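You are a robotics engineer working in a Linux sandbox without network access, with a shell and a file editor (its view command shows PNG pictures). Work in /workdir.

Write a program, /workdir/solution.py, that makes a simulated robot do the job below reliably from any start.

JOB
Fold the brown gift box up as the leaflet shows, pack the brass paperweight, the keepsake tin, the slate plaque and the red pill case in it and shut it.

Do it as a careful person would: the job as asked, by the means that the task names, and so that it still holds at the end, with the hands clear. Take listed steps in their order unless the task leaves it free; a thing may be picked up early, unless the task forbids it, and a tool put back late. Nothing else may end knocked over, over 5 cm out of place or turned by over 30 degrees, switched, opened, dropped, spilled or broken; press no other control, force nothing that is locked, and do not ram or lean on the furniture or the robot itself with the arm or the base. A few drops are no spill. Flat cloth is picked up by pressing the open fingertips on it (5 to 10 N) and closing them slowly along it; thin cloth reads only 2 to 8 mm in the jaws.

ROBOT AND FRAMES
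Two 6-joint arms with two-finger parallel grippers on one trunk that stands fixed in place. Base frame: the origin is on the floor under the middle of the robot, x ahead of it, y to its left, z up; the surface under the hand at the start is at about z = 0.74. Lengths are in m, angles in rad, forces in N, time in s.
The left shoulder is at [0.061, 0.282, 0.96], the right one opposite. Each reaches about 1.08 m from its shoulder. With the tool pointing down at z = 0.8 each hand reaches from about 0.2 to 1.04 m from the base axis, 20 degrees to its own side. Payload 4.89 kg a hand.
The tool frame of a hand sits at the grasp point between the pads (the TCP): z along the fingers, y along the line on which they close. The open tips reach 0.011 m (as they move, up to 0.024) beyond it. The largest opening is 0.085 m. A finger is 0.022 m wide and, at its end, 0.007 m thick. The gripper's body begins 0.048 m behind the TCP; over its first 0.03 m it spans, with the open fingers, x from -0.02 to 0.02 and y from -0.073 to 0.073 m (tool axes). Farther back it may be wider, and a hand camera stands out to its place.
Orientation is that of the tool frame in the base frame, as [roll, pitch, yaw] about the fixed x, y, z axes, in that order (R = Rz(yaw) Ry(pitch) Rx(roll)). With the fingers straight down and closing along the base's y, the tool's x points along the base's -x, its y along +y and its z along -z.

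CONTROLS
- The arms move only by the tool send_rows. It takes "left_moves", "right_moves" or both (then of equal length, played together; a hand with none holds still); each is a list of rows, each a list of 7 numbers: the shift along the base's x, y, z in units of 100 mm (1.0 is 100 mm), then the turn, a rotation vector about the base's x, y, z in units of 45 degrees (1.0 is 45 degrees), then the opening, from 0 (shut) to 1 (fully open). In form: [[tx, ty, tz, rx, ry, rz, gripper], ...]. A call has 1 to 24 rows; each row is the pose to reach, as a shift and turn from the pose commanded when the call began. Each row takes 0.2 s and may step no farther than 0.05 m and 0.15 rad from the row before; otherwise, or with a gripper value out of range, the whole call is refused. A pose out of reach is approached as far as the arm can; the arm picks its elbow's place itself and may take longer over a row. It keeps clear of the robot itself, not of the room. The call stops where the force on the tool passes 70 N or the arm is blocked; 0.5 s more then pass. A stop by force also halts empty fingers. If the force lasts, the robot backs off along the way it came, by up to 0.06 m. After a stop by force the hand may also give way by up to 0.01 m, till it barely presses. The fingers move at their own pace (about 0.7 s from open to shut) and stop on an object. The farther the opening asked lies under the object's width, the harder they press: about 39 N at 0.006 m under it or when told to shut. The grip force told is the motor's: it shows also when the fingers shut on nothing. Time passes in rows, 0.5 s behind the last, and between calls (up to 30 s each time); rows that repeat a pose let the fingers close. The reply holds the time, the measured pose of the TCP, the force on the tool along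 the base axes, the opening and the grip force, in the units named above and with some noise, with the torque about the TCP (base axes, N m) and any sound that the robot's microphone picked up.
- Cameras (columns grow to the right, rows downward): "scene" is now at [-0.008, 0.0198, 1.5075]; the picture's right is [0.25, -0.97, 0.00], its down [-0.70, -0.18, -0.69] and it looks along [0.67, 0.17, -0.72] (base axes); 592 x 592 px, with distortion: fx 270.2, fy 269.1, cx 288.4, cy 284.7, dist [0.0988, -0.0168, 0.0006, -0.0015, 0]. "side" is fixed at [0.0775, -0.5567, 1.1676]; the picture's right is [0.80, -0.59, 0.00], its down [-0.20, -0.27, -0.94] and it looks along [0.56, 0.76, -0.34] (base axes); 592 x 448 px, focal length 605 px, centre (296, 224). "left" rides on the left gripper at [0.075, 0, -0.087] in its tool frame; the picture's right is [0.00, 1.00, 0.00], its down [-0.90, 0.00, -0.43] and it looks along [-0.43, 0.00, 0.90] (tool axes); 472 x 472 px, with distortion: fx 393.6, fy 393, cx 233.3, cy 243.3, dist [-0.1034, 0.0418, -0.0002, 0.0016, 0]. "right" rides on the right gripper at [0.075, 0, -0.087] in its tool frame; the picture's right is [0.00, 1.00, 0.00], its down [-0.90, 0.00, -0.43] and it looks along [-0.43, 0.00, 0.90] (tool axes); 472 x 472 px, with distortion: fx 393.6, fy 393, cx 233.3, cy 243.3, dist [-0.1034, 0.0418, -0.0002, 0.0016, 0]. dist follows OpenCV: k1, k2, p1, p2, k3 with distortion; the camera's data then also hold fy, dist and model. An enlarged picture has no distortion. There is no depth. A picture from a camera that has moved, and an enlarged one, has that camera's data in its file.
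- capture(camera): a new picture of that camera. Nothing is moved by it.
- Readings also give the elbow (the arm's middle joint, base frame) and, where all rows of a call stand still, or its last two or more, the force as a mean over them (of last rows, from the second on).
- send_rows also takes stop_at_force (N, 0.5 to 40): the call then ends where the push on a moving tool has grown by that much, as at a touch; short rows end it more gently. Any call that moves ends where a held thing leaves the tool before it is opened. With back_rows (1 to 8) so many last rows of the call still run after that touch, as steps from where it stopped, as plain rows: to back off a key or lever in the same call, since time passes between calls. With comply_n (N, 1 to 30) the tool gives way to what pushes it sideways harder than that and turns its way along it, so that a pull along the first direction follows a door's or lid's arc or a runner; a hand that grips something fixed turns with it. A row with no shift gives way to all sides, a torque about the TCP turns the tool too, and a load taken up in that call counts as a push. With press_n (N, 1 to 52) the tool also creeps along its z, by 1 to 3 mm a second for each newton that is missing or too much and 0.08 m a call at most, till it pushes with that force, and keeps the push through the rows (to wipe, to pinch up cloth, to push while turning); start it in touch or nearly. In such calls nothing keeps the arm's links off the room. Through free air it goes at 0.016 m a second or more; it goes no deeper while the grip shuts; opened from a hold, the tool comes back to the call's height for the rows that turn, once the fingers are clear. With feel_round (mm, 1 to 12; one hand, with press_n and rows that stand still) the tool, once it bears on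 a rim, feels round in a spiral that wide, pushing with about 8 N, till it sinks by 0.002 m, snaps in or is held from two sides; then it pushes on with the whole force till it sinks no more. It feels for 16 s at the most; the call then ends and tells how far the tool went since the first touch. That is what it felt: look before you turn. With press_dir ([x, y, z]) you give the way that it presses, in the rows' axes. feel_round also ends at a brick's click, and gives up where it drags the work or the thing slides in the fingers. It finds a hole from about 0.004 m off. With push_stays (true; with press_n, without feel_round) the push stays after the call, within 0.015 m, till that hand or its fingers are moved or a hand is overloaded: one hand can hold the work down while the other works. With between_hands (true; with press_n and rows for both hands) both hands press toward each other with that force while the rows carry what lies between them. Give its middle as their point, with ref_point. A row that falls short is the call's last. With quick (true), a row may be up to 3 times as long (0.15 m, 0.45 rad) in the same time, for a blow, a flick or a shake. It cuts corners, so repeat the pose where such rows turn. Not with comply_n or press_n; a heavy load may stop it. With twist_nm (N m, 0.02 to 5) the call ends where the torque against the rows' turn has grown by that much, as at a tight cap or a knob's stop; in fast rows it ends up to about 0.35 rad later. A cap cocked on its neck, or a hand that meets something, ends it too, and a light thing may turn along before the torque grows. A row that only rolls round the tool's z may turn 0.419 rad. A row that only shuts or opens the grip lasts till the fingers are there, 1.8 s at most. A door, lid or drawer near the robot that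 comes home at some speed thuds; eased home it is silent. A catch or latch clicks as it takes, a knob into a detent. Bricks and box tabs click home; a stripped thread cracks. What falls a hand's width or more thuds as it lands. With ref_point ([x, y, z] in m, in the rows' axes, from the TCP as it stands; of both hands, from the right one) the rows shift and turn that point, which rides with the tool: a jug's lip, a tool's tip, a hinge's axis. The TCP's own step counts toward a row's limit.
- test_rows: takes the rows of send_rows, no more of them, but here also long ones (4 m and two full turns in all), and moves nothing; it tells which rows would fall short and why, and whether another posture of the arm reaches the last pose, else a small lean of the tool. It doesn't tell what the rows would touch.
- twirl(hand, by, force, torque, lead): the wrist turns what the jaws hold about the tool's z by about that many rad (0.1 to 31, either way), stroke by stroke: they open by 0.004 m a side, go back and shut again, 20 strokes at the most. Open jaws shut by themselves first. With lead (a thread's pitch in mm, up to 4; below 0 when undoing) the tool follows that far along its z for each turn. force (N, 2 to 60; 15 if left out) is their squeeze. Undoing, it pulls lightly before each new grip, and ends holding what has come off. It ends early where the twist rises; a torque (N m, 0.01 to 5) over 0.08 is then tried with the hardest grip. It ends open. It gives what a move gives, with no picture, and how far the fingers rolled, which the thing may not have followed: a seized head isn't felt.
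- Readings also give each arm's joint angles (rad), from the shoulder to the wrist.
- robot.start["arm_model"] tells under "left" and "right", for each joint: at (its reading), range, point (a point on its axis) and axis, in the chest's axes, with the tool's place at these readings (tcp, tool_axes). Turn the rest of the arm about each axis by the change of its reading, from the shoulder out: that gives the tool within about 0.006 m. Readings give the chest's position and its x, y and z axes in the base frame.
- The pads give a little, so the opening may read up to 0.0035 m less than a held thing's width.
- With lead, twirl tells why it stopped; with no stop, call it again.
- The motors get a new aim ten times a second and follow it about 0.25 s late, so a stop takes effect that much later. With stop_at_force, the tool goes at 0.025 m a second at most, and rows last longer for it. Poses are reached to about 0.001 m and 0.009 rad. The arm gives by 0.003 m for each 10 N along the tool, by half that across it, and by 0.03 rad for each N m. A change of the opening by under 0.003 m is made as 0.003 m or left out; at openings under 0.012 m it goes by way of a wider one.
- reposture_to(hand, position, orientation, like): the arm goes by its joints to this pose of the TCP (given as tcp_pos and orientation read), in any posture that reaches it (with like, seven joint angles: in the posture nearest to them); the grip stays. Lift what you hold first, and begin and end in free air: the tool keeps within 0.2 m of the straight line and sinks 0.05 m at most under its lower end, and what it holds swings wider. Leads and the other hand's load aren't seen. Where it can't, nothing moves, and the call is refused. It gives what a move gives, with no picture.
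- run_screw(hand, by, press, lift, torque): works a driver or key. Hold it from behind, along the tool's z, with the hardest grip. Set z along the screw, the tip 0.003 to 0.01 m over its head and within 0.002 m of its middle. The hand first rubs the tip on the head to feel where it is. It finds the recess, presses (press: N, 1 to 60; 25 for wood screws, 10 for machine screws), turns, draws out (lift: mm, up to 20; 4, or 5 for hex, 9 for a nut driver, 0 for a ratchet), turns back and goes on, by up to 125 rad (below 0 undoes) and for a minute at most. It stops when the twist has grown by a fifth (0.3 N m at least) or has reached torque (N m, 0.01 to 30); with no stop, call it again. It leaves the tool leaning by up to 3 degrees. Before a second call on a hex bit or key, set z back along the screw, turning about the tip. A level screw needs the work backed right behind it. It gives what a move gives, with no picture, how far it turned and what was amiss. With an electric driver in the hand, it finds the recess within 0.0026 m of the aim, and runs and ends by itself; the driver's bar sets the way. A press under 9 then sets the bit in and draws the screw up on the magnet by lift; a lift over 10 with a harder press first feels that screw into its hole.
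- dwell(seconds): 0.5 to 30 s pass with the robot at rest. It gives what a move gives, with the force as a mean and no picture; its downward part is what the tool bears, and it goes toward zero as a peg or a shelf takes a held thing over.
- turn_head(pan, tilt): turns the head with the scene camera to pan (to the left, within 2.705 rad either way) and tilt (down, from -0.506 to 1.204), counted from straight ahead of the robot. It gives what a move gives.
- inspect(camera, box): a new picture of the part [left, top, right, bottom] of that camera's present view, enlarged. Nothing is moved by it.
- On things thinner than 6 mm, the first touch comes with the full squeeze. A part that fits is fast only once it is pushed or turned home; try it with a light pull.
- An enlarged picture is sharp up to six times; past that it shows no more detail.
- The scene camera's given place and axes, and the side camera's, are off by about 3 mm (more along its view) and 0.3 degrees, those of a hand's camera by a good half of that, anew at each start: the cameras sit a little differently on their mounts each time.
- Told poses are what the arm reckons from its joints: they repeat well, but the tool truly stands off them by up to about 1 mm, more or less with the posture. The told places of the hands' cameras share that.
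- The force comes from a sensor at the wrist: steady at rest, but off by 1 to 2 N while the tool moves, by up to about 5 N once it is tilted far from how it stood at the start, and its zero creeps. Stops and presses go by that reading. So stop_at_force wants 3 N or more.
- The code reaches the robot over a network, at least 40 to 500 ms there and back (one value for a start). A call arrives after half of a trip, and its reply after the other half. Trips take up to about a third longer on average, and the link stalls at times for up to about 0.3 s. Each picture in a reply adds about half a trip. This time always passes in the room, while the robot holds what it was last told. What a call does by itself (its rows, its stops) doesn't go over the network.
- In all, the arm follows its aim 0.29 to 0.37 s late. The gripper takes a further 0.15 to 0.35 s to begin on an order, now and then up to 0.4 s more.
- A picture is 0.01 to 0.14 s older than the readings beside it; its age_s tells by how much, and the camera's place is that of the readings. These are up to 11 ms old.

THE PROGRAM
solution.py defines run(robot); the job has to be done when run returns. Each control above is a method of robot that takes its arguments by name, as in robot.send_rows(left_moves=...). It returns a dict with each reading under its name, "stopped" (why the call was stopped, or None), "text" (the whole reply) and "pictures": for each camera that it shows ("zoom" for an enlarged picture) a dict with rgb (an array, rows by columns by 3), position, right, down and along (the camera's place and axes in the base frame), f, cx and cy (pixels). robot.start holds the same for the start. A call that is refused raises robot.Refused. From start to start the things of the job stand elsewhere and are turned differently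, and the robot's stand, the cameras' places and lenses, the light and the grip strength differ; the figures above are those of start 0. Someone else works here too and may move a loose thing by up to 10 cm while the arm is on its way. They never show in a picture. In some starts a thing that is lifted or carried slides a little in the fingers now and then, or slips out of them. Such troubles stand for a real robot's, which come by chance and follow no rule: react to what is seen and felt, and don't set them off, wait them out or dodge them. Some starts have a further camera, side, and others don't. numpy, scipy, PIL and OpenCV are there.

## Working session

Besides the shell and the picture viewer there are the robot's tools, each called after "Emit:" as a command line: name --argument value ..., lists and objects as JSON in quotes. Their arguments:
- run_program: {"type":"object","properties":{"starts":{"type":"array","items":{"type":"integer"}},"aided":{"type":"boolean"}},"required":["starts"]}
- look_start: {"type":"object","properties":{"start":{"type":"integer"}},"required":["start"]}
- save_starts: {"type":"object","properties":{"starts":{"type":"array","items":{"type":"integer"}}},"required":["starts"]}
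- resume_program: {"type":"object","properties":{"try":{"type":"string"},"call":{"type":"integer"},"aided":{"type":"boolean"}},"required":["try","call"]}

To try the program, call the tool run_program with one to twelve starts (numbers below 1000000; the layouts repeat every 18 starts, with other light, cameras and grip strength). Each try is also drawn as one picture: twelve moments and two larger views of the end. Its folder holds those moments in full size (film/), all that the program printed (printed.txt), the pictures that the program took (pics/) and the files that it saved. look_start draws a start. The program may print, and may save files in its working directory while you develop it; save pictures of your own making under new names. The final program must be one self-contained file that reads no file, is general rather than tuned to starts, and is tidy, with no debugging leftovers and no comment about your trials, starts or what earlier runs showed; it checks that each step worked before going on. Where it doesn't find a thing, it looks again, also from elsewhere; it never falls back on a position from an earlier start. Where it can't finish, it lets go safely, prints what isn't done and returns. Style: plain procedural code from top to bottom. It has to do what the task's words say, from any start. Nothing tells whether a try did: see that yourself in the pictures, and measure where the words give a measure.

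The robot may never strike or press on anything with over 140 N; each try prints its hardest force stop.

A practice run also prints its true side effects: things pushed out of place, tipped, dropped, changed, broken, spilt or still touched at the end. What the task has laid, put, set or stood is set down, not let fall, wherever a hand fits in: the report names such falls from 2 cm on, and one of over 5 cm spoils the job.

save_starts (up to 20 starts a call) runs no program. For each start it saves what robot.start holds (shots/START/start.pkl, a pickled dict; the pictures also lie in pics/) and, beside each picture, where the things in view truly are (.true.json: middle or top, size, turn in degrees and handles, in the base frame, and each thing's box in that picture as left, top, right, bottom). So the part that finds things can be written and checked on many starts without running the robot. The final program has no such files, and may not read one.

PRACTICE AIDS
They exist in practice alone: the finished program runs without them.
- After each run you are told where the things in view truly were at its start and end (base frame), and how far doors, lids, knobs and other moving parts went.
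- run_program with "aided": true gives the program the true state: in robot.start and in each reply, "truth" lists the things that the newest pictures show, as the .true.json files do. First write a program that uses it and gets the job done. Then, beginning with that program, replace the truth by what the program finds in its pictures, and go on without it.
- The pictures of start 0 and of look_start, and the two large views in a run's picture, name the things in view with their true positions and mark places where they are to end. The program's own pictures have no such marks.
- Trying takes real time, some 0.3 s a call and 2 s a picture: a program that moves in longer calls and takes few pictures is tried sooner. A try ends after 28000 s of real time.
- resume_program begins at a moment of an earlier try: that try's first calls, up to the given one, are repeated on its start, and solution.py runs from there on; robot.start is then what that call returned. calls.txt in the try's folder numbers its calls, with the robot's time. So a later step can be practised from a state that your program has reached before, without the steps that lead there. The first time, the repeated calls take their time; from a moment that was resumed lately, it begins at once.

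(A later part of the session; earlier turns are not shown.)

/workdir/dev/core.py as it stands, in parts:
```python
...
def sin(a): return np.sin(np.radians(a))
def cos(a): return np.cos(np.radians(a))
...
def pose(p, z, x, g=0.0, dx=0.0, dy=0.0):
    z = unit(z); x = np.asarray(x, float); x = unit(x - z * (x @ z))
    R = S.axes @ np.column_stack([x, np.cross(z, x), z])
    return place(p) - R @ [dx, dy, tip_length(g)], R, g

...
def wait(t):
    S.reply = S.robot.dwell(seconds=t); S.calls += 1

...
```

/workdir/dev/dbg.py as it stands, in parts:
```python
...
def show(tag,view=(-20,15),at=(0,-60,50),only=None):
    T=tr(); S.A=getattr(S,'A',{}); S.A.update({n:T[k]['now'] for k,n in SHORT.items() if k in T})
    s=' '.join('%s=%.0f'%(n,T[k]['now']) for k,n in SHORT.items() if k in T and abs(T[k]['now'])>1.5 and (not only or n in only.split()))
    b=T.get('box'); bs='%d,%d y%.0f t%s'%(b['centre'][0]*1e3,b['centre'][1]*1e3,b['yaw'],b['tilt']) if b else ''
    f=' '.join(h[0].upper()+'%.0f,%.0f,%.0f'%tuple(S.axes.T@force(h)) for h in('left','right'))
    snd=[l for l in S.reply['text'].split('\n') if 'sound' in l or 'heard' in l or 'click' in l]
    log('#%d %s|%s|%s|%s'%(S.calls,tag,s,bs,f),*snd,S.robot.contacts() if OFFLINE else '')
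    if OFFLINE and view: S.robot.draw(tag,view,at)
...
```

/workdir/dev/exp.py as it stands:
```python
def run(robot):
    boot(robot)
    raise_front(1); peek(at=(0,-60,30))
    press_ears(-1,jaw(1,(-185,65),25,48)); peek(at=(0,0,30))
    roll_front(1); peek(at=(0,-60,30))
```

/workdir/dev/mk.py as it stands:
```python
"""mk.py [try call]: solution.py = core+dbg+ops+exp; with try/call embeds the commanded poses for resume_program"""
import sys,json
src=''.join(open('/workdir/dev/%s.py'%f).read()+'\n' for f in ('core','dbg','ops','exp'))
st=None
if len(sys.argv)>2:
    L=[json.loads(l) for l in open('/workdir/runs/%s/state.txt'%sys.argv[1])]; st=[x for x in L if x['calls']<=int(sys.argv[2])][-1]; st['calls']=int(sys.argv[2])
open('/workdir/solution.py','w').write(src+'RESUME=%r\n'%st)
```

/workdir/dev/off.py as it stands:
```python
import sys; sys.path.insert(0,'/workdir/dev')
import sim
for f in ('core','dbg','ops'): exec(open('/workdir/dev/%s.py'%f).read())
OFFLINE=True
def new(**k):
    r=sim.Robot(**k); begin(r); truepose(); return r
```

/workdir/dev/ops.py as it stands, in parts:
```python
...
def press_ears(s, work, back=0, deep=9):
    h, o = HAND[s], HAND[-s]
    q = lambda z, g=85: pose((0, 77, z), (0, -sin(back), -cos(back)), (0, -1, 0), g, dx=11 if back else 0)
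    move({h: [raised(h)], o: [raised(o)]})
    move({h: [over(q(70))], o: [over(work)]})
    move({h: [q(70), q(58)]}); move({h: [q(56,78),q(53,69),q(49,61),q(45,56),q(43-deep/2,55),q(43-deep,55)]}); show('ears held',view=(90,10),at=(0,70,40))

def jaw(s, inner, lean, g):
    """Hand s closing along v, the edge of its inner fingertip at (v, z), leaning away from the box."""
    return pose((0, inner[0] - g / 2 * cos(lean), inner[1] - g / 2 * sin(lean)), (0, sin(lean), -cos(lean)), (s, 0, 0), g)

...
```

Emit:
resume_program --try "018_start2" --call 51 --aided true

```text
start 2: the program ran to its end; ended at 198 s after 34 calls; force stops 1, the hardest at 81 N; side effects: none; picture: runs/019_start2/film.png
truly, at the start (base frame, m): brown gift box middle [0.534, 0.083, 0.741], turned -95.0 degrees; brass paperweight middle [0.603, -0.203, 0.748], turned 76.0 degrees; brown gift box inside top [0.536, 0.082, 0.743], turned -95.0 degrees; keepsake tin middle [0.497, -0.188, 0.749], turned -98.0 degrees; slate plaque middle [0.695, -0.197, 0.748], turned -159.0 degrees; red pill case middle [0.77, -0.308, 0.748], turned -66.0 degrees; brown gift box left back ear middle [0.644, 0.186, 0.741], turned to 0.0 degrees (shut 90.0, open 0.0); brown gift box left lid wing middle [0.744, 0.167, 0.741], turned to 0.0 degrees (shut 90.0, open 0.0); brown gift box back wall middle [0.636, 0.074, 0.741], turned to -0.0 degrees (shut 90.0, open 0.0); brown gift box lid middle [0.732, 0.066, 0.741], turned to 0.0 degrees (shut 90.0, open 0.0); blue column middle [0.598, -0.51, 0.767], turned -90.0 degrees; brown gift box left side middle [0.543, 0.194, 0.741], turned to -0.0 degrees (shut 90.0, open 0.0); brown gift box lid flap middle [0.825, 0.059, 0.741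], turned to 0.0 degrees (shut 90.0, open 0.0); gold star middle [0.488, -0.53, 0.77], turned -90.0 degrees; brown gift box right lid wing middle [0.727, -0.035, 0.741], turned to 0.0 degrees (shut 90.0, open 0.0); brown gift box right back ear middle [0.626, -0.037, 0.741], turned to 0.0 degrees (shut 90.0, open 0.0)
truly, at the end (base frame, m): brown gift box middle [0.521, 0.087, 0.742], turned -99.0 degrees; brass paperweight middle [0.603, -0.203, 0.748], turned 76.0 degrees; brown gift box inside top [0.522, 0.087, 0.743], turned -99.0 degrees; keepsake tin middle [0.497, -0.188, 0.749], turned -98.0 degrees; slate plaque middle [0.695, -0.197, 0.748], turned -159.0 degrees; red pill case middle [0.77, -0.308, 0.748], turned -66.0 degrees; brown gift box back wall middle [0.622, 0.072, 0.742], turned to 0.0 degrees (shut 90.0, open 0.0); brown gift box front wall middle [0.42, 0.102, 0.742], turned to 0.0 degrees (shut 90.0, open 0.0); brown gift box left back ear middle [0.611, 0.143, 0.775], turned to 74.3 degrees (shut 90.0, open 0.0); brown gift box right front ear middle [0.435, 0.032, 0.775], turned to 83.6 degrees (shut 90.0, open 0.0); brown gift box left front ear middle [0.455, 0.165, 0.775], turned to 82.9 degrees (shut 90.0, open 0.0); brown gift box right back ear middle [0.586, 0.009, 0.775], turned to 84.2 degrees (shut 90.0, open 0.0); brown gift box wall top middle [0.391, 0.107, 0.742], turned to -0.0 degrees (shut 90.0, open 0.0); brown gift box inner wall middle [0.363, 0.111, 0.742], turned to 0.0 degrees (shut 90.0, open 0.0); brown gift box right side middle [0.507, -0.007, 0.766], turned to 71.9 degrees (shut 90.0, open 0.0); brown gift box left side middle [0.535, 0.181, 0.766], turned to 70.4 degrees (shut 90.0, open 0.0)
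truly, parts that move: brown gift box left back ear turns from 90 (shut) to 0 (open) degrees: 0 at the start, 0 to 142 on the way, 74.3 at the end; brown gift box left lid wing turns from 90 (shut) to 0 (open) degrees: 0 at the start, 0 to 0 on the way, 0 at the end; brown gift box back wall turns from 90 (shut) to 0 (open) degrees: -0 at the start, -0 to -0 on the way, 0 at the end; brown gift box lid turns from 90 (shut) to 0 (open) degrees: 0 at the start, 0 to 0 on the way, -0 at the end; brown gift box left side turns from 90 (shut) to 0 (open) degrees: -0 at the start, -0 to 125.8 on the way, 70.4 at the end; brown gift box lid flap turns from 90 (shut) to 0 (open) degrees: 0 at the start, 0 to 0 on the way, 0 at the end; brown gift box right lid wing turns from 90 (shut) to 0 (open) degrees: 0 at the start, 0 to 0 on the way, 0 at the end; brown gift box right back ear turns from 90 (shut) to 0 (open) degrees: 0 at the start, 0 to 143.7 on the way, 84.2 at the end
```

```bash
cd /workdir; d=$(ls -d runs/*|tail -1); cat $d/log.txt | sed 's/ [lr]b=8.//g; s/|53.,.* t0//'; ls $d/pics | grep zoom.png; tail -1 $d/calls.txt | cut -c1-200
```

```text
  !! 54 stopped in row 4 (right hand): the force on the tool passed its limit at 81 N (the readings are from after the stop); th 
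#56 first|RS=72 LS=70 rf=84 lf=83|520,87 y-99 t0|L-0,-3,3 R0,-0,-0 
#57 rest|RS=72 LS=70 rf=84 lf=83|520,87 y-99 t0|L-0,-1,2 R2,-1,5 
#58 k10|RS=72 LS=70 rf=84 lf=83|521,87 y-99 t0|L-0,-1,2 R-0,0,-0 
#59 k20|RS=72 LS=70 rf=84 lf=83|521,87 y-99 t0|L-0,-1,3 R0,0,-0 
#60 k35|RS=72 LS=70 rf=84 lf=83|521,87 y-99 t0|L-0,-1,2 R-0,-0,-0 
#61 k50|RS=72 LS=70 rf=84 lf=83|521,87 y-99 t0|L-0,-1,2 R0,-1,-0 
#62 k65|RS=72 LS=70 rf=84 lf=83|521,87 y-99 t0|L-0,-1,3 R-0,-1,-0 
#63 k80|RS=72 LS=70 rf=84 lf=83|521,87 y-99 t0|L0,-1,2 R0,-1,0 
#64 k90|RS=72 LS=70 rf=84 lf=83|521,87 y-99 t0|L-0,-1,3 R-0,-0,-0 
#65 rest|RS=72 LS=70 rf=84 lf=83|521,87 y-99 t0|L-0,-1,3 R-0,-0,-0 
#71 ears held|RS=72 LS=70 lb=74|521,87 y-99 t0|L0,0,1 R0,0,0 
#74 up|LS=70 rf=84 lf=83|521,87 y-99 t0|L-0,0,0 R0,0,-0 
#75 over|LS=70 rf=84 lf=83|521,87 y-99 t0|L0,1,0 R1,0,0 
#76 over|LS=70 rf=84 lf=83|521,87 y-99 t0|L0,0,0 R0,0,0 
#77 over|RS=72 rf=84 lf=83|521,87 y-99 t0|L0,1,0 R1,0,0 
#78 roll -37|RS=72 LS=70 rf=84 lf=83|521,87 y-99 t0|L0,1,1 R0,0,0 
#79 roll -38|RS=72 LS=70 rf=84 lf=83|521,87 y-99 t0|L0,0,0 R0,0,0 
  !! 80 None right hand out of reach, approached as far as the arm can: row 1 (row 1: the arm would meet the other arm; short by 0.006 m and 0.122 rad)
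#80 roll -44|RS=72 LS=70 rf=84 lf=83|521,87 y-99 t0|L1,0,0 R0,-0,0 
  !! 81 None right hand out of reach, approached as far as the arm can: row 1 (row 1: the arm would meet the other arm; short by 0.006 m and 0.105 rad)
#81 roll -52|RS=72 LS=70 rf=84 lf=83|521,87 y-99 t0|L0,0,0 R0,-0,0 
  !! 82 None right hand out of reach, approached as far as the arm can: row 1 (row 1: the arm would meet the other arm; short by 0.007 m and 0.105 rad)
#82 roll -60|RS=72 LS=70 rf=84 lf=83|521,87 y-99 t0|L0,0,0 R0,0,0 
  !! 83 None right hand out of reach, approached as far as the arm can: row 1 (row 1: the arm would meet the other arm; short by 0.007 m and 0.105 rad)
#83 roll -66|RS=72 LS=70 rf=84 lf=83|521,87 y-99 t0|L1,0,0 R0,0,0 
  !! 84 None right hand out of reach, approached as far as the arm can: row 1 (row 1: the arm would meet the other arm; short by 0.007 m and 0.105 rad)
#84 pinch|RS=72 LS=70 rf=84 lf=83|521,87 y-99 t0|L0,0,0 R0,0,0 
  !! 85 None right hand out of reach, approached as far as the arm can: row 1 (row 1: the arm would meet the other arm; short by 0.007 m and 0.105 rad)
#85 done|RS=72 LS=70 rf=84 lf=83|521,87 y-99 t0|L0,0,0 R0,0,0 
072_zoom.png
089_zoom.png
095_zoom.png
111_zoom.png
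85 197.4 s inspect
```

```bash
cd /workdir
sed -i 's/press_ears(-1,jaw(1,(-185,65),25,48))/press_ears(-1,jaw(1,(-185,65),25,48),back=28)/' dev/exp.py
python3 - <<'E'
s=open('/workdir/dev/ops.py').read()
s=s.replace("q = lambda z, g=85: pose((0, 77, z), (0, -sin(back), -cos(back)), (0, -1, 0), g, dx=11 if back else 0)","q = lambda z, g=85: pose((0, 76, z), (0, -sin(back), -cos(back)), (0, -1, 0), g)")
open('/workdir/dev/ops.py','w').write(s)
E
cat > /tmp/t.py <<'E'
exec(open('/workdir/dev/off.py').read())
for back in (0,15,28):
    r=new(pre=dict(RS=119,LS=119,lf=140,lb=140,rb=140,rf=140))
    press_ears(-1,jaw(1,(-185,65),25,48),back=back); wait(1);wait(1);wait(1); show('later')
E
python3 /tmp/t.py
```

```text
#4 ears held|RS=86 LS=86 rf=84 lf=84 rb=82 lb=82|529,100 y-90 t0|L-0,5,34 R0,0,0 f.l0-rb:23 f.l0-lb:23
#7 later|RS=87 LS=87 rf=84 lf=84 rb=81 lb=81|529,100 y-90 t0|L-0,5,32 R0,0,0 f.l0-rb:22 f.l0-lb:22
#4 ears held|RS=87 LS=87 rf=84 lf=84 rb=83 lb=83|529,99 y-90 t0|L-0,6,33 R0,0,0 f.l0-rb:23 f.l0-lb:23
#7 later|RS=88 LS=88 rf=84 lf=84 rb=84 lb=84|529,99 y-90 t0|L-0,5,31 R0,0,0 f.l0-rb:21 f.l0-lb:21
#4 ears held|RS=91 LS=91 rf=84 lf=84 rb=94 lb=94|529,99 y-90 t0|L-0,1,18 R0,0,0 box-rb:2 box-lb:2 F-rf:1 f.l0-rb:10 F-lf:1 f.l0-lb:10
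#7 later|RS=91 LS=91 rf=84 lf=84 rb=94 lb=94|529,99 y-90 t0|L-0,2,18 R0,0,0 box-rb:3 box-lb:3 F-rf:1 f.l0-rb:9 F-lf:1 f.l0-lb:9
```

```bash
cd /workdir; ls dev runs
```

```text
dev:
core.py
dbg.py
exp.py
lib0.py
mk.py
off.py
ops.py
sim.py
util.py

runs:
002_start0
003_start0
004_start0
005_start0
006_start0
007_start0
008_start0
009_start0
010_start0
011_start0
012_start2
013_start2
014_start2
014_start7
015_start2
016_start2
017_start2
018_start2
019_start2
```

```bash
cd /workdir; cat dev/core.py dev/dbg.py dev/ops.py dev/exp.py dev/mk.py
```

```text
import numpy as np, cv2
from types import SimpleNamespace
from scipy.spatial.transform import Rotation

TABLE = 740.0
S = SimpleNamespace()
HAND = {1: 'right', -1: 'left'}

def unit(v):
    v = np.asarray(v, float)
    return v / np.linalg.norm(v)
def sin(a): return np.sin(np.radians(a))
def cos(a): return np.cos(np.radians(a))
def tan(a): return np.tan(np.radians(a))
def turn(v): return Rotation.from_rotvec(v).as_matrix()
def turn_of(R): return Rotation.from_matrix(R).as_rotvec()
def yawed(a): return turn([0, 0, np.radians(a)])

def measured(h):
    return np.array(S.reply[h + '_tcp_pos']) * 1e3, Rotation.from_euler('xyz', S.reply[h + '_orientation']).as_matrix()
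def force(h): return np.array(S.reply[h + '_ft_force'])
def gap(h): return S.reply[h + '_opening'] * 1e3

def begin(robot):
    S.robot, S.reply, S.calls = robot, robot.start, 0
    S.cmd = {h: (*measured(h), min(85.0, gap(h))) for h in HAND.values()}

def tip_length(g): return np.sqrt(57.5 ** 2 - (g / 2 - 5.7) ** 2) - 32.8

def place(p): return S.origin + S.axes @ np.asarray(p, float)
def pose(p, z, x, g=0.0, dx=0.0, dy=0.0):
    z = unit(z); x = np.asarray(x, float); x = unit(x - z * (x @ z))
    R = S.axes @ np.column_stack([x, np.cross(z, x), z])
    return place(p) - R @ [dx, dy, tip_length(g)], R, g

def bearing(R): return np.degrees(np.arctan2(-R[1, 0], -R[0, 0]))
def unwound(last, poses):
    for q in poses:
        a, b = bearing(last[1]), bearing(q[1])
        if abs(a - b) > 150:
            yield (last[0] + q[0]) / 2, yawed((a + b) / 2) @ np.diag([-1.0, 1, -1]), q[2]
        yield q
        last = q

def rows_to(h, poses, step=45.0):
    p, R, g = S.cmd[h]; rows = []
    for p1, R1, g1 in unwound(S.cmd[h], poses):
        w = turn_of(R1 @ R.T); roll = abs(w @ R[:, 2]) > 0.9999 * np.linalg.norm(w) and np.linalg.norm(p1 - p) < 1e-6
        n = int(np.ceil(max(np.linalg.norm(p1 - p) / step, np.linalg.norm(w) / (0.4 if roll else 0.145), 1e-3)))
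        rows += [(p + (p1 - p) * i / n, turn(w * i / n) @ R, g1) for i in range(1, n + 1)]
        p, R, g = p1, R1, g1
    return rows

def move(plan, step=45.0, **options):
    rows = {h: rows_to(h, poses, step) for h, poses in plan.items() if poses}
    n = max(map(len, rows.values()))
    rows = {h: r + r[-1:] * (n - len(r)) for h, r in rows.items()}
    for i in range(0, n, 24):
        args = {h + '_moves': [[*((p - S.cmd[h][0]) / 100).tolist(), *(turn_of(R @ S.cmd[h][1].T) / (np.pi / 4)).tolist(), float(np.clip(g / 85, 0, 1))]
                               for p, R, g in r[i:i + 24]] for h, r in rows.items()}
        S.reply = S.robot.send_rows(**args, **options); S.calls += 1
        ok = not S.reply['stopped']
        for h, r in rows.items():
            S.cmd[h] = r[i:i + 24][-1]
            if S.reply['stopped'] or h + ' hand out of reach' in S.reply['text']:
                S.cmd[h] = (*measured(h), S.cmd[h][2]); ok = False
        keep()
        if not ok:
            trouble()
            return False
    return True

def wait(t):
    S.reply = S.robot.dwell(seconds=t); S.calls += 1

def shifted(q, d): return q[0] + d, q[1], q[2]
def raised(h, z=130):
    p, R, g = S.cmd[h]
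    return np.array([p[0], p[1], max(p[2], TABLE + z)]), R, g
def over(q, z=130): return np.array([q[0][0], q[0][1], max(q[0][2], TABLE + z)]), q[1], q[2]
np.set_printoptions(suppress=True,precision=1)
SHORT={'front wall':'F','wall top':'T','inner wall':'I','back wall':'B','right side':'RS','left side':'LS','right front ear':'rf','left front ear':'lf','right back ear':'rb','left back ear':'lb','lid':'L','lid flap':'FL','right lid wing':'rw','left lid wing':'lw'}
HG={'RS':(None,(86.5,0),(1,0)),'LS':(None,(-86.5,0),(-1,0)),'F':(None,(0,-76.5),(0,-1)),'B':(None,(0,76.5),(0,1))}
OFFLINE=False
def log(*a):
    s=' '.join(map(str,a))
    if OFFLINE: print(s)
    else: open('log.txt','a').write(s+'\n')
def tr(): return {x['name'].replace('brown gift box ','').replace('brown gift box','box'):x for x in (S.reply.get('truth') or [])}
def show(tag,view=(-20,15),at=(0,-60,50),only=None):
    T=tr(); S.A=getattr(S,'A',{}); S.A.update({n:T[k]['now'] for k,n in SHORT.items() if k in T})
    s=' '.join('%s=%.0f'%(n,T[k]['now']) for k,n in SHORT.items() if k in T and abs(T[k]['now'])>1.5 and (not only or n in only.split()))
    b=T.get('box'); bs='%d,%d y%.0f t%s'%(b['centre'][0]*1e3,b['centre'][1]*1e3,b['yaw'],b['tilt']) if b else ''
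    f=' '.join(h[0].upper()+'%.0f,%.0f,%.0f'%tuple(S.axes.T@force(h)) for h in('left','right'))
    snd=[l for l in S.reply['text'].split('\n') if 'sound' in l or 'heard' in l or 'click' in l]
    log('#%d %s|%s|%s|%s'%(S.calls,tag,s,bs,f),*snd,S.robot.contacts() if OFFLINE else '')
    if OFFLINE and view: S.robot.draw(tag,view,at)
def trouble():
    t=[l for l in S.reply['text'].split('\n') if 'out of reach' in l]
    if 'as much as was asked' not in str(S.reply['stopped']): log('  !!',S.calls,str(S.reply['stopped'])[:120],' '.join(t)[:250])
def truepose():
    T=tr(); a=[]; b=[]
    for k,n in SHORT.items():
        if k in T and n in HG: a.append(HG[n][1]); b.append(np.array(T[k]['pivot'][:2])*1e3)
    a.append([0,0]); b.append(np.array(T['box']['centre'][:2])*1e3)
    a=np.array(a); b=np.array(b); am=a.mean(0); bm=b.mean(0); H=(a-am).T@(b-bm)
    yaw=np.degrees(np.arctan2(H[0,1]-H[1,0],H[0,0]+H[1,1])) if len(a)>3 else T['box']['yaw']
    S.axes=yawed(yaw); S.origin=np.array([*(bm-S.axes[:2,:2]@am),TABLE])
def project(pic,P):
    d=np.asarray(P,float)*1e-3-np.asarray(pic['position'])
    z=d@np.asarray(pic['along']); x=d@np.asarray(pic['right'])/z; y=d@np.asarray(pic['down'])/z
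    if 'dist' in pic:
        k1,k2,p1,p2,k3=pic['dist']; r2=x*x+y*y; g=1+k1*r2+k2*r2*r2+k3*r2**3
        x,y=x*g+2*p1*x*y+p2*(r2+2*x*x), y*g+p1*(r2+2*y*y)+2*p2*x*y
    return np.stack([pic['f']*x+pic['cx'],pic.get('fy',pic['f'])*y+pic['cy']],-1)
def peek(cam='side',at=(0,0,40),half=110):
    if OFFLINE: return
    if not hasattr(S,'cams'): S.cams={}
    if cam not in S.cams: S.cams[cam]=S.robot.capture(camera=cam)['pictures'][cam]; S.calls+=1
    u=project(S.cams[cam],place(at)); hy=half*(448/592 if cam=='side' else 1)
    r=S.robot.inspect(camera=cam,box=[int(x) for x in (max(0,u[0]-half),max(0,u[1]-hy),min(591,u[0]+half),min(447 if cam=='side' else 591,u[1]+hy))]); S.calls+=1
    S.reply={**S.reply,'truth':r.get('truth')}
def keep():
    if OFFLINE or not hasattr(S,'origin'): return
    import json; open('state.txt','a').write(json.dumps(dict(calls=S.calls,origin=S.origin.tolist(),axes=S.axes.tolist(),cmd={h:[q[0].tolist(),q[1].tolist(),float(q[2])] for h,q in S.cmd.items()}))+'\n')
def boot(robot):
    begin(robot)
    if RESUME:
        S.calls=RESUME['calls']; S.origin=np.array(RESUME['origin']); S.axes=np.array(RESUME['axes']); S.cmd={h:(np.array(q[0]),np.array(q[1]),q[2]) for h,q in RESUME['cmd'].items()}
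    else:
        robot.capture(camera='scene'); S.calls+=1; wait(.5); truepose()
DOWN = (0, 0, -1)
def hold_pose(s, u, v, z=3, lean=25, back=0):
    return pose((u, v, z), (-s * sin(lean), -sin(back), -cos(lean)), (s, 0, 0), dx=11)

def take_hold(s, u, v, work, press=34, **k):
    """Hand s presses the card down at (u, v); the other hand goes over its work."""
    h, o = HAND[s], HAND[-s]
    q = hold_pose(s, u, v, **k)
    move({h: [raised(h)], o: [raised(o)]})
    move({h: [over(q)], o: [over(work)]})
    move({h: [shifted(q, [0, 0, 30]), shifted(q, [0, 0, 6])]})
    move({h: [shifted(q, np.array([-0.09, 0, -0.36]) * press * (0.7 if OFFLINE else 1) - [0, 0, 1])]}, step=5)

def corner(L, a): return L * cos(a) + 1.5 * sin(a), 1.5 + L * sin(a) - 1.5 * cos(a)
def pusher(root, out):
    return lambda r, z: pose((root[0] + out[0] * r, root[1] + out[1] * r, z), DOWN, (*out, 0), dx=-11)

def raise_edge(h, f, L, push, first, rest, last=90):
    move({h: [f(L + 6, 40), f(L + 5, 10), f(L + 2.7, -0.4)]})
    move({h: [f(L - push, 0)]})
    move({h: [f(corner(L, a)[0] - push, corner(L, a)[1]) for a in np.linspace(0, first, 5)[1:]]}); show('first',None)
    move({h: [f(L + 6, corner(L, first)[1]), f(L + 6, 2)]}); show('rest',None)
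    drop = corner(L, rest)[1] - 2
    move({h: [f(corner(L, a)[0] - np.interp(a, [40, 70], [push, push * 0.6]), max(2, corner(L, a)[1] - drop)) for a in np.linspace(rest, last, 9)]})

def overfold(h, f, L, a1, dwell=7):
    g = lambda a: f(corner(L, a)[0] - 4 * sin(a), corner(L, a)[1] + 1.2 * cos(a))
    arc = [g(a) for a in np.linspace(90, a1, int((a1 - 90) / 12) + 2)]
    move({h: arc}); wait(dwell); show('over',None)
    move({h: arc[::-1] + [f(32, L - 6), f(32, L + 30)]})

def fold_side(s):
    truepose(); f = pusher((s * 86.5, 0), (s, 0))
    take_hold(-s, -s * 40, 0, f(56, 40))
    raise_edge(HAND[s], f, 49.8, 7.5, 36, 13); overfold(HAND[s], f, 41, 128); show('side',None)

def ear_pose(s, e, b, r=44):
    d = np.array([-s * sin(b), e * cos(b), 0]); m = np.array([-s * cos(b), -e * sin(b), 0])
    lean = np.interp(b, [100, 146], [14, 6])
    return pose(np.array([s * 88, e * 73.5, 10 + 11 * sin(b)]) + r * d - 1.5 * m, m * tan(lean) + DOWN, e * m, dx=e * 11)

def fold_ear(s, e, last=146):
    truepose(); h = HAND[s]; V=dict(view=None)
    start = shifted(ear_pose(s, e, 0), S.axes @ [s * 22, 0, 0])
    move({h: [raised(h, 100), over(start, 100), start]})
    move({h: [ear_pose(s, e, x) for x in np.linspace(0, last, 12)]})
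    wait(6); show('over',**V)
    move({h: [ear_pose(s, e, x) for x in np.linspace(last, 75, 6)[1:]]+[over(ear_pose(s,e,75),100)]}); show('ear',**V)

def raise_front(s):
    h = HAND[s]; f = pusher((0, -76.5), (0, -1)); L = 105.8; V=dict(view=None,only='F T I RS LS rf lf')
    truepose(); move({h: [over(f(L + 6, 40))]})
    move({h: [f(L + 6, 40), f(L + 5, 10), f(L + 2.7, -0.4)]})
    k = pusher((0, -131.5), (0, -1)); K = 50.8
    move({h: [k(K - 7, 0)]})
    move({h: [k(corner(K, a)[0] - 7, corner(K, a)[1]) for a in np.linspace(0, 54, 7)[1:]]}); show('first',**V)
    move({h: [f(L + 5, 45), f(L + 5, 1)]}); show('rest',**V)
    for a in (10,20,35,50,65,80,90):
        move({h: [f(corner(L, x)[0] - np.interp(x, [5,25, 50, 90], [4.5,4.5, 3, 0]), corner(L, x)[1] - 9) for x in (a - 5, a)]}); show('k%d'%a,**V)
    move({h: [f(30,88),f(70,72),f(100,72),f(100,130)]}); show('rest',**V)

def press_ears(s, work, back=0, deep=9):
    h, o = HAND[s], HAND[-s]
    q = lambda z, g=85: pose((0, 76, z), (0, -sin(back), -cos(back)), (0, -1, 0), g)
    move({h: [raised(h)], o: [raised(o)]})
    move({h: [over(q(70))], o: [over(work)]})
    move({h: [q(70), q(58)]}); move({h: [q(56,78),q(53,69),q(49,61),q(45,56),q(43-deep/2,55),q(43-deep,55)]}); show('ears held',view=(90,10),at=(0,70,40))

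def jaw(s, inner, lean, g):
    """Hand s closing along v, the edge of its inner fingertip at (v, z), leaning away from the box."""
    return pose((0, inner[0] - g / 2 * cos(lean), inner[1] - g / 2 * sin(lean)), (0, sin(lean), -cos(lean)), (s, 0, 0), g)

def roll_front(s):
    truepose(); h = HAND[s]; V=dict(view=(-10,8),at=(0,-70,60),only='F T I RS LS rf lf')
    move({h: [over(jaw(s, (-185, 65), 25, 48), 130), jaw(s, (-185, 65), 25, 48)]})
    move({h: [jaw(s, w, 25, 48) for w in ((-160,68),(-125,82),(-90,90))]}); show('up', **V)
    for w in ((-68,88),(-50,76),(-40,62)):
        move({h: [jaw(s, w, 22, 48)]}); show('over', **V)
    for n, low in (((-37,55),40),((-38,43),36),((-44,33),31),((-52,26),26),((-60,25),25),((-66,27),27)):
        n = np.array(n); d = n - [-78, low]
        move({h: [jaw(s, n, np.degrees(np.arctan2(d[1], d[0])), np.hypot(*d))]}); show('roll %d'%n[0], **V)
    move({h: [jaw(s, (-73, 28), 0, 0)]*3}); show('pinch', **V)
    move({h: [jaw(s, (-58, 28), 0, 30)]*2+[jaw(s, (-58, 90), 0, 30)]}); show('done', **V)
def run(robot):
    boot(robot)
    raise_front(1); peek(at=(0,-60,30))
    press_ears(-1,jaw(1,(-185,65),25,48),back=28); peek(at=(0,0,30))
    roll_front(1); peek(at=(0,-60,30))
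"""mk.py [try call]: solution.py = core+dbg+ops+exp; with try/call embeds the commanded poses for resume_program"""
import sys,json
src=''.join(open('/workdir/dev/%s.py'%f).read()+'\n' for f in ('core','dbg','ops','exp'))
st=None
if len(sys.argv)>2:
    L=[json.loads(l) for l in open('/workdir/runs/%s/state.txt'%sys.argv[1])]; st=[x for x in L if x['calls']<=int(sys.argv[2])][-1]; st['calls']=int(sys.argv[2])
open('/workdir/solution.py','w').write(src+'RESUME=%r\n'%st)
```

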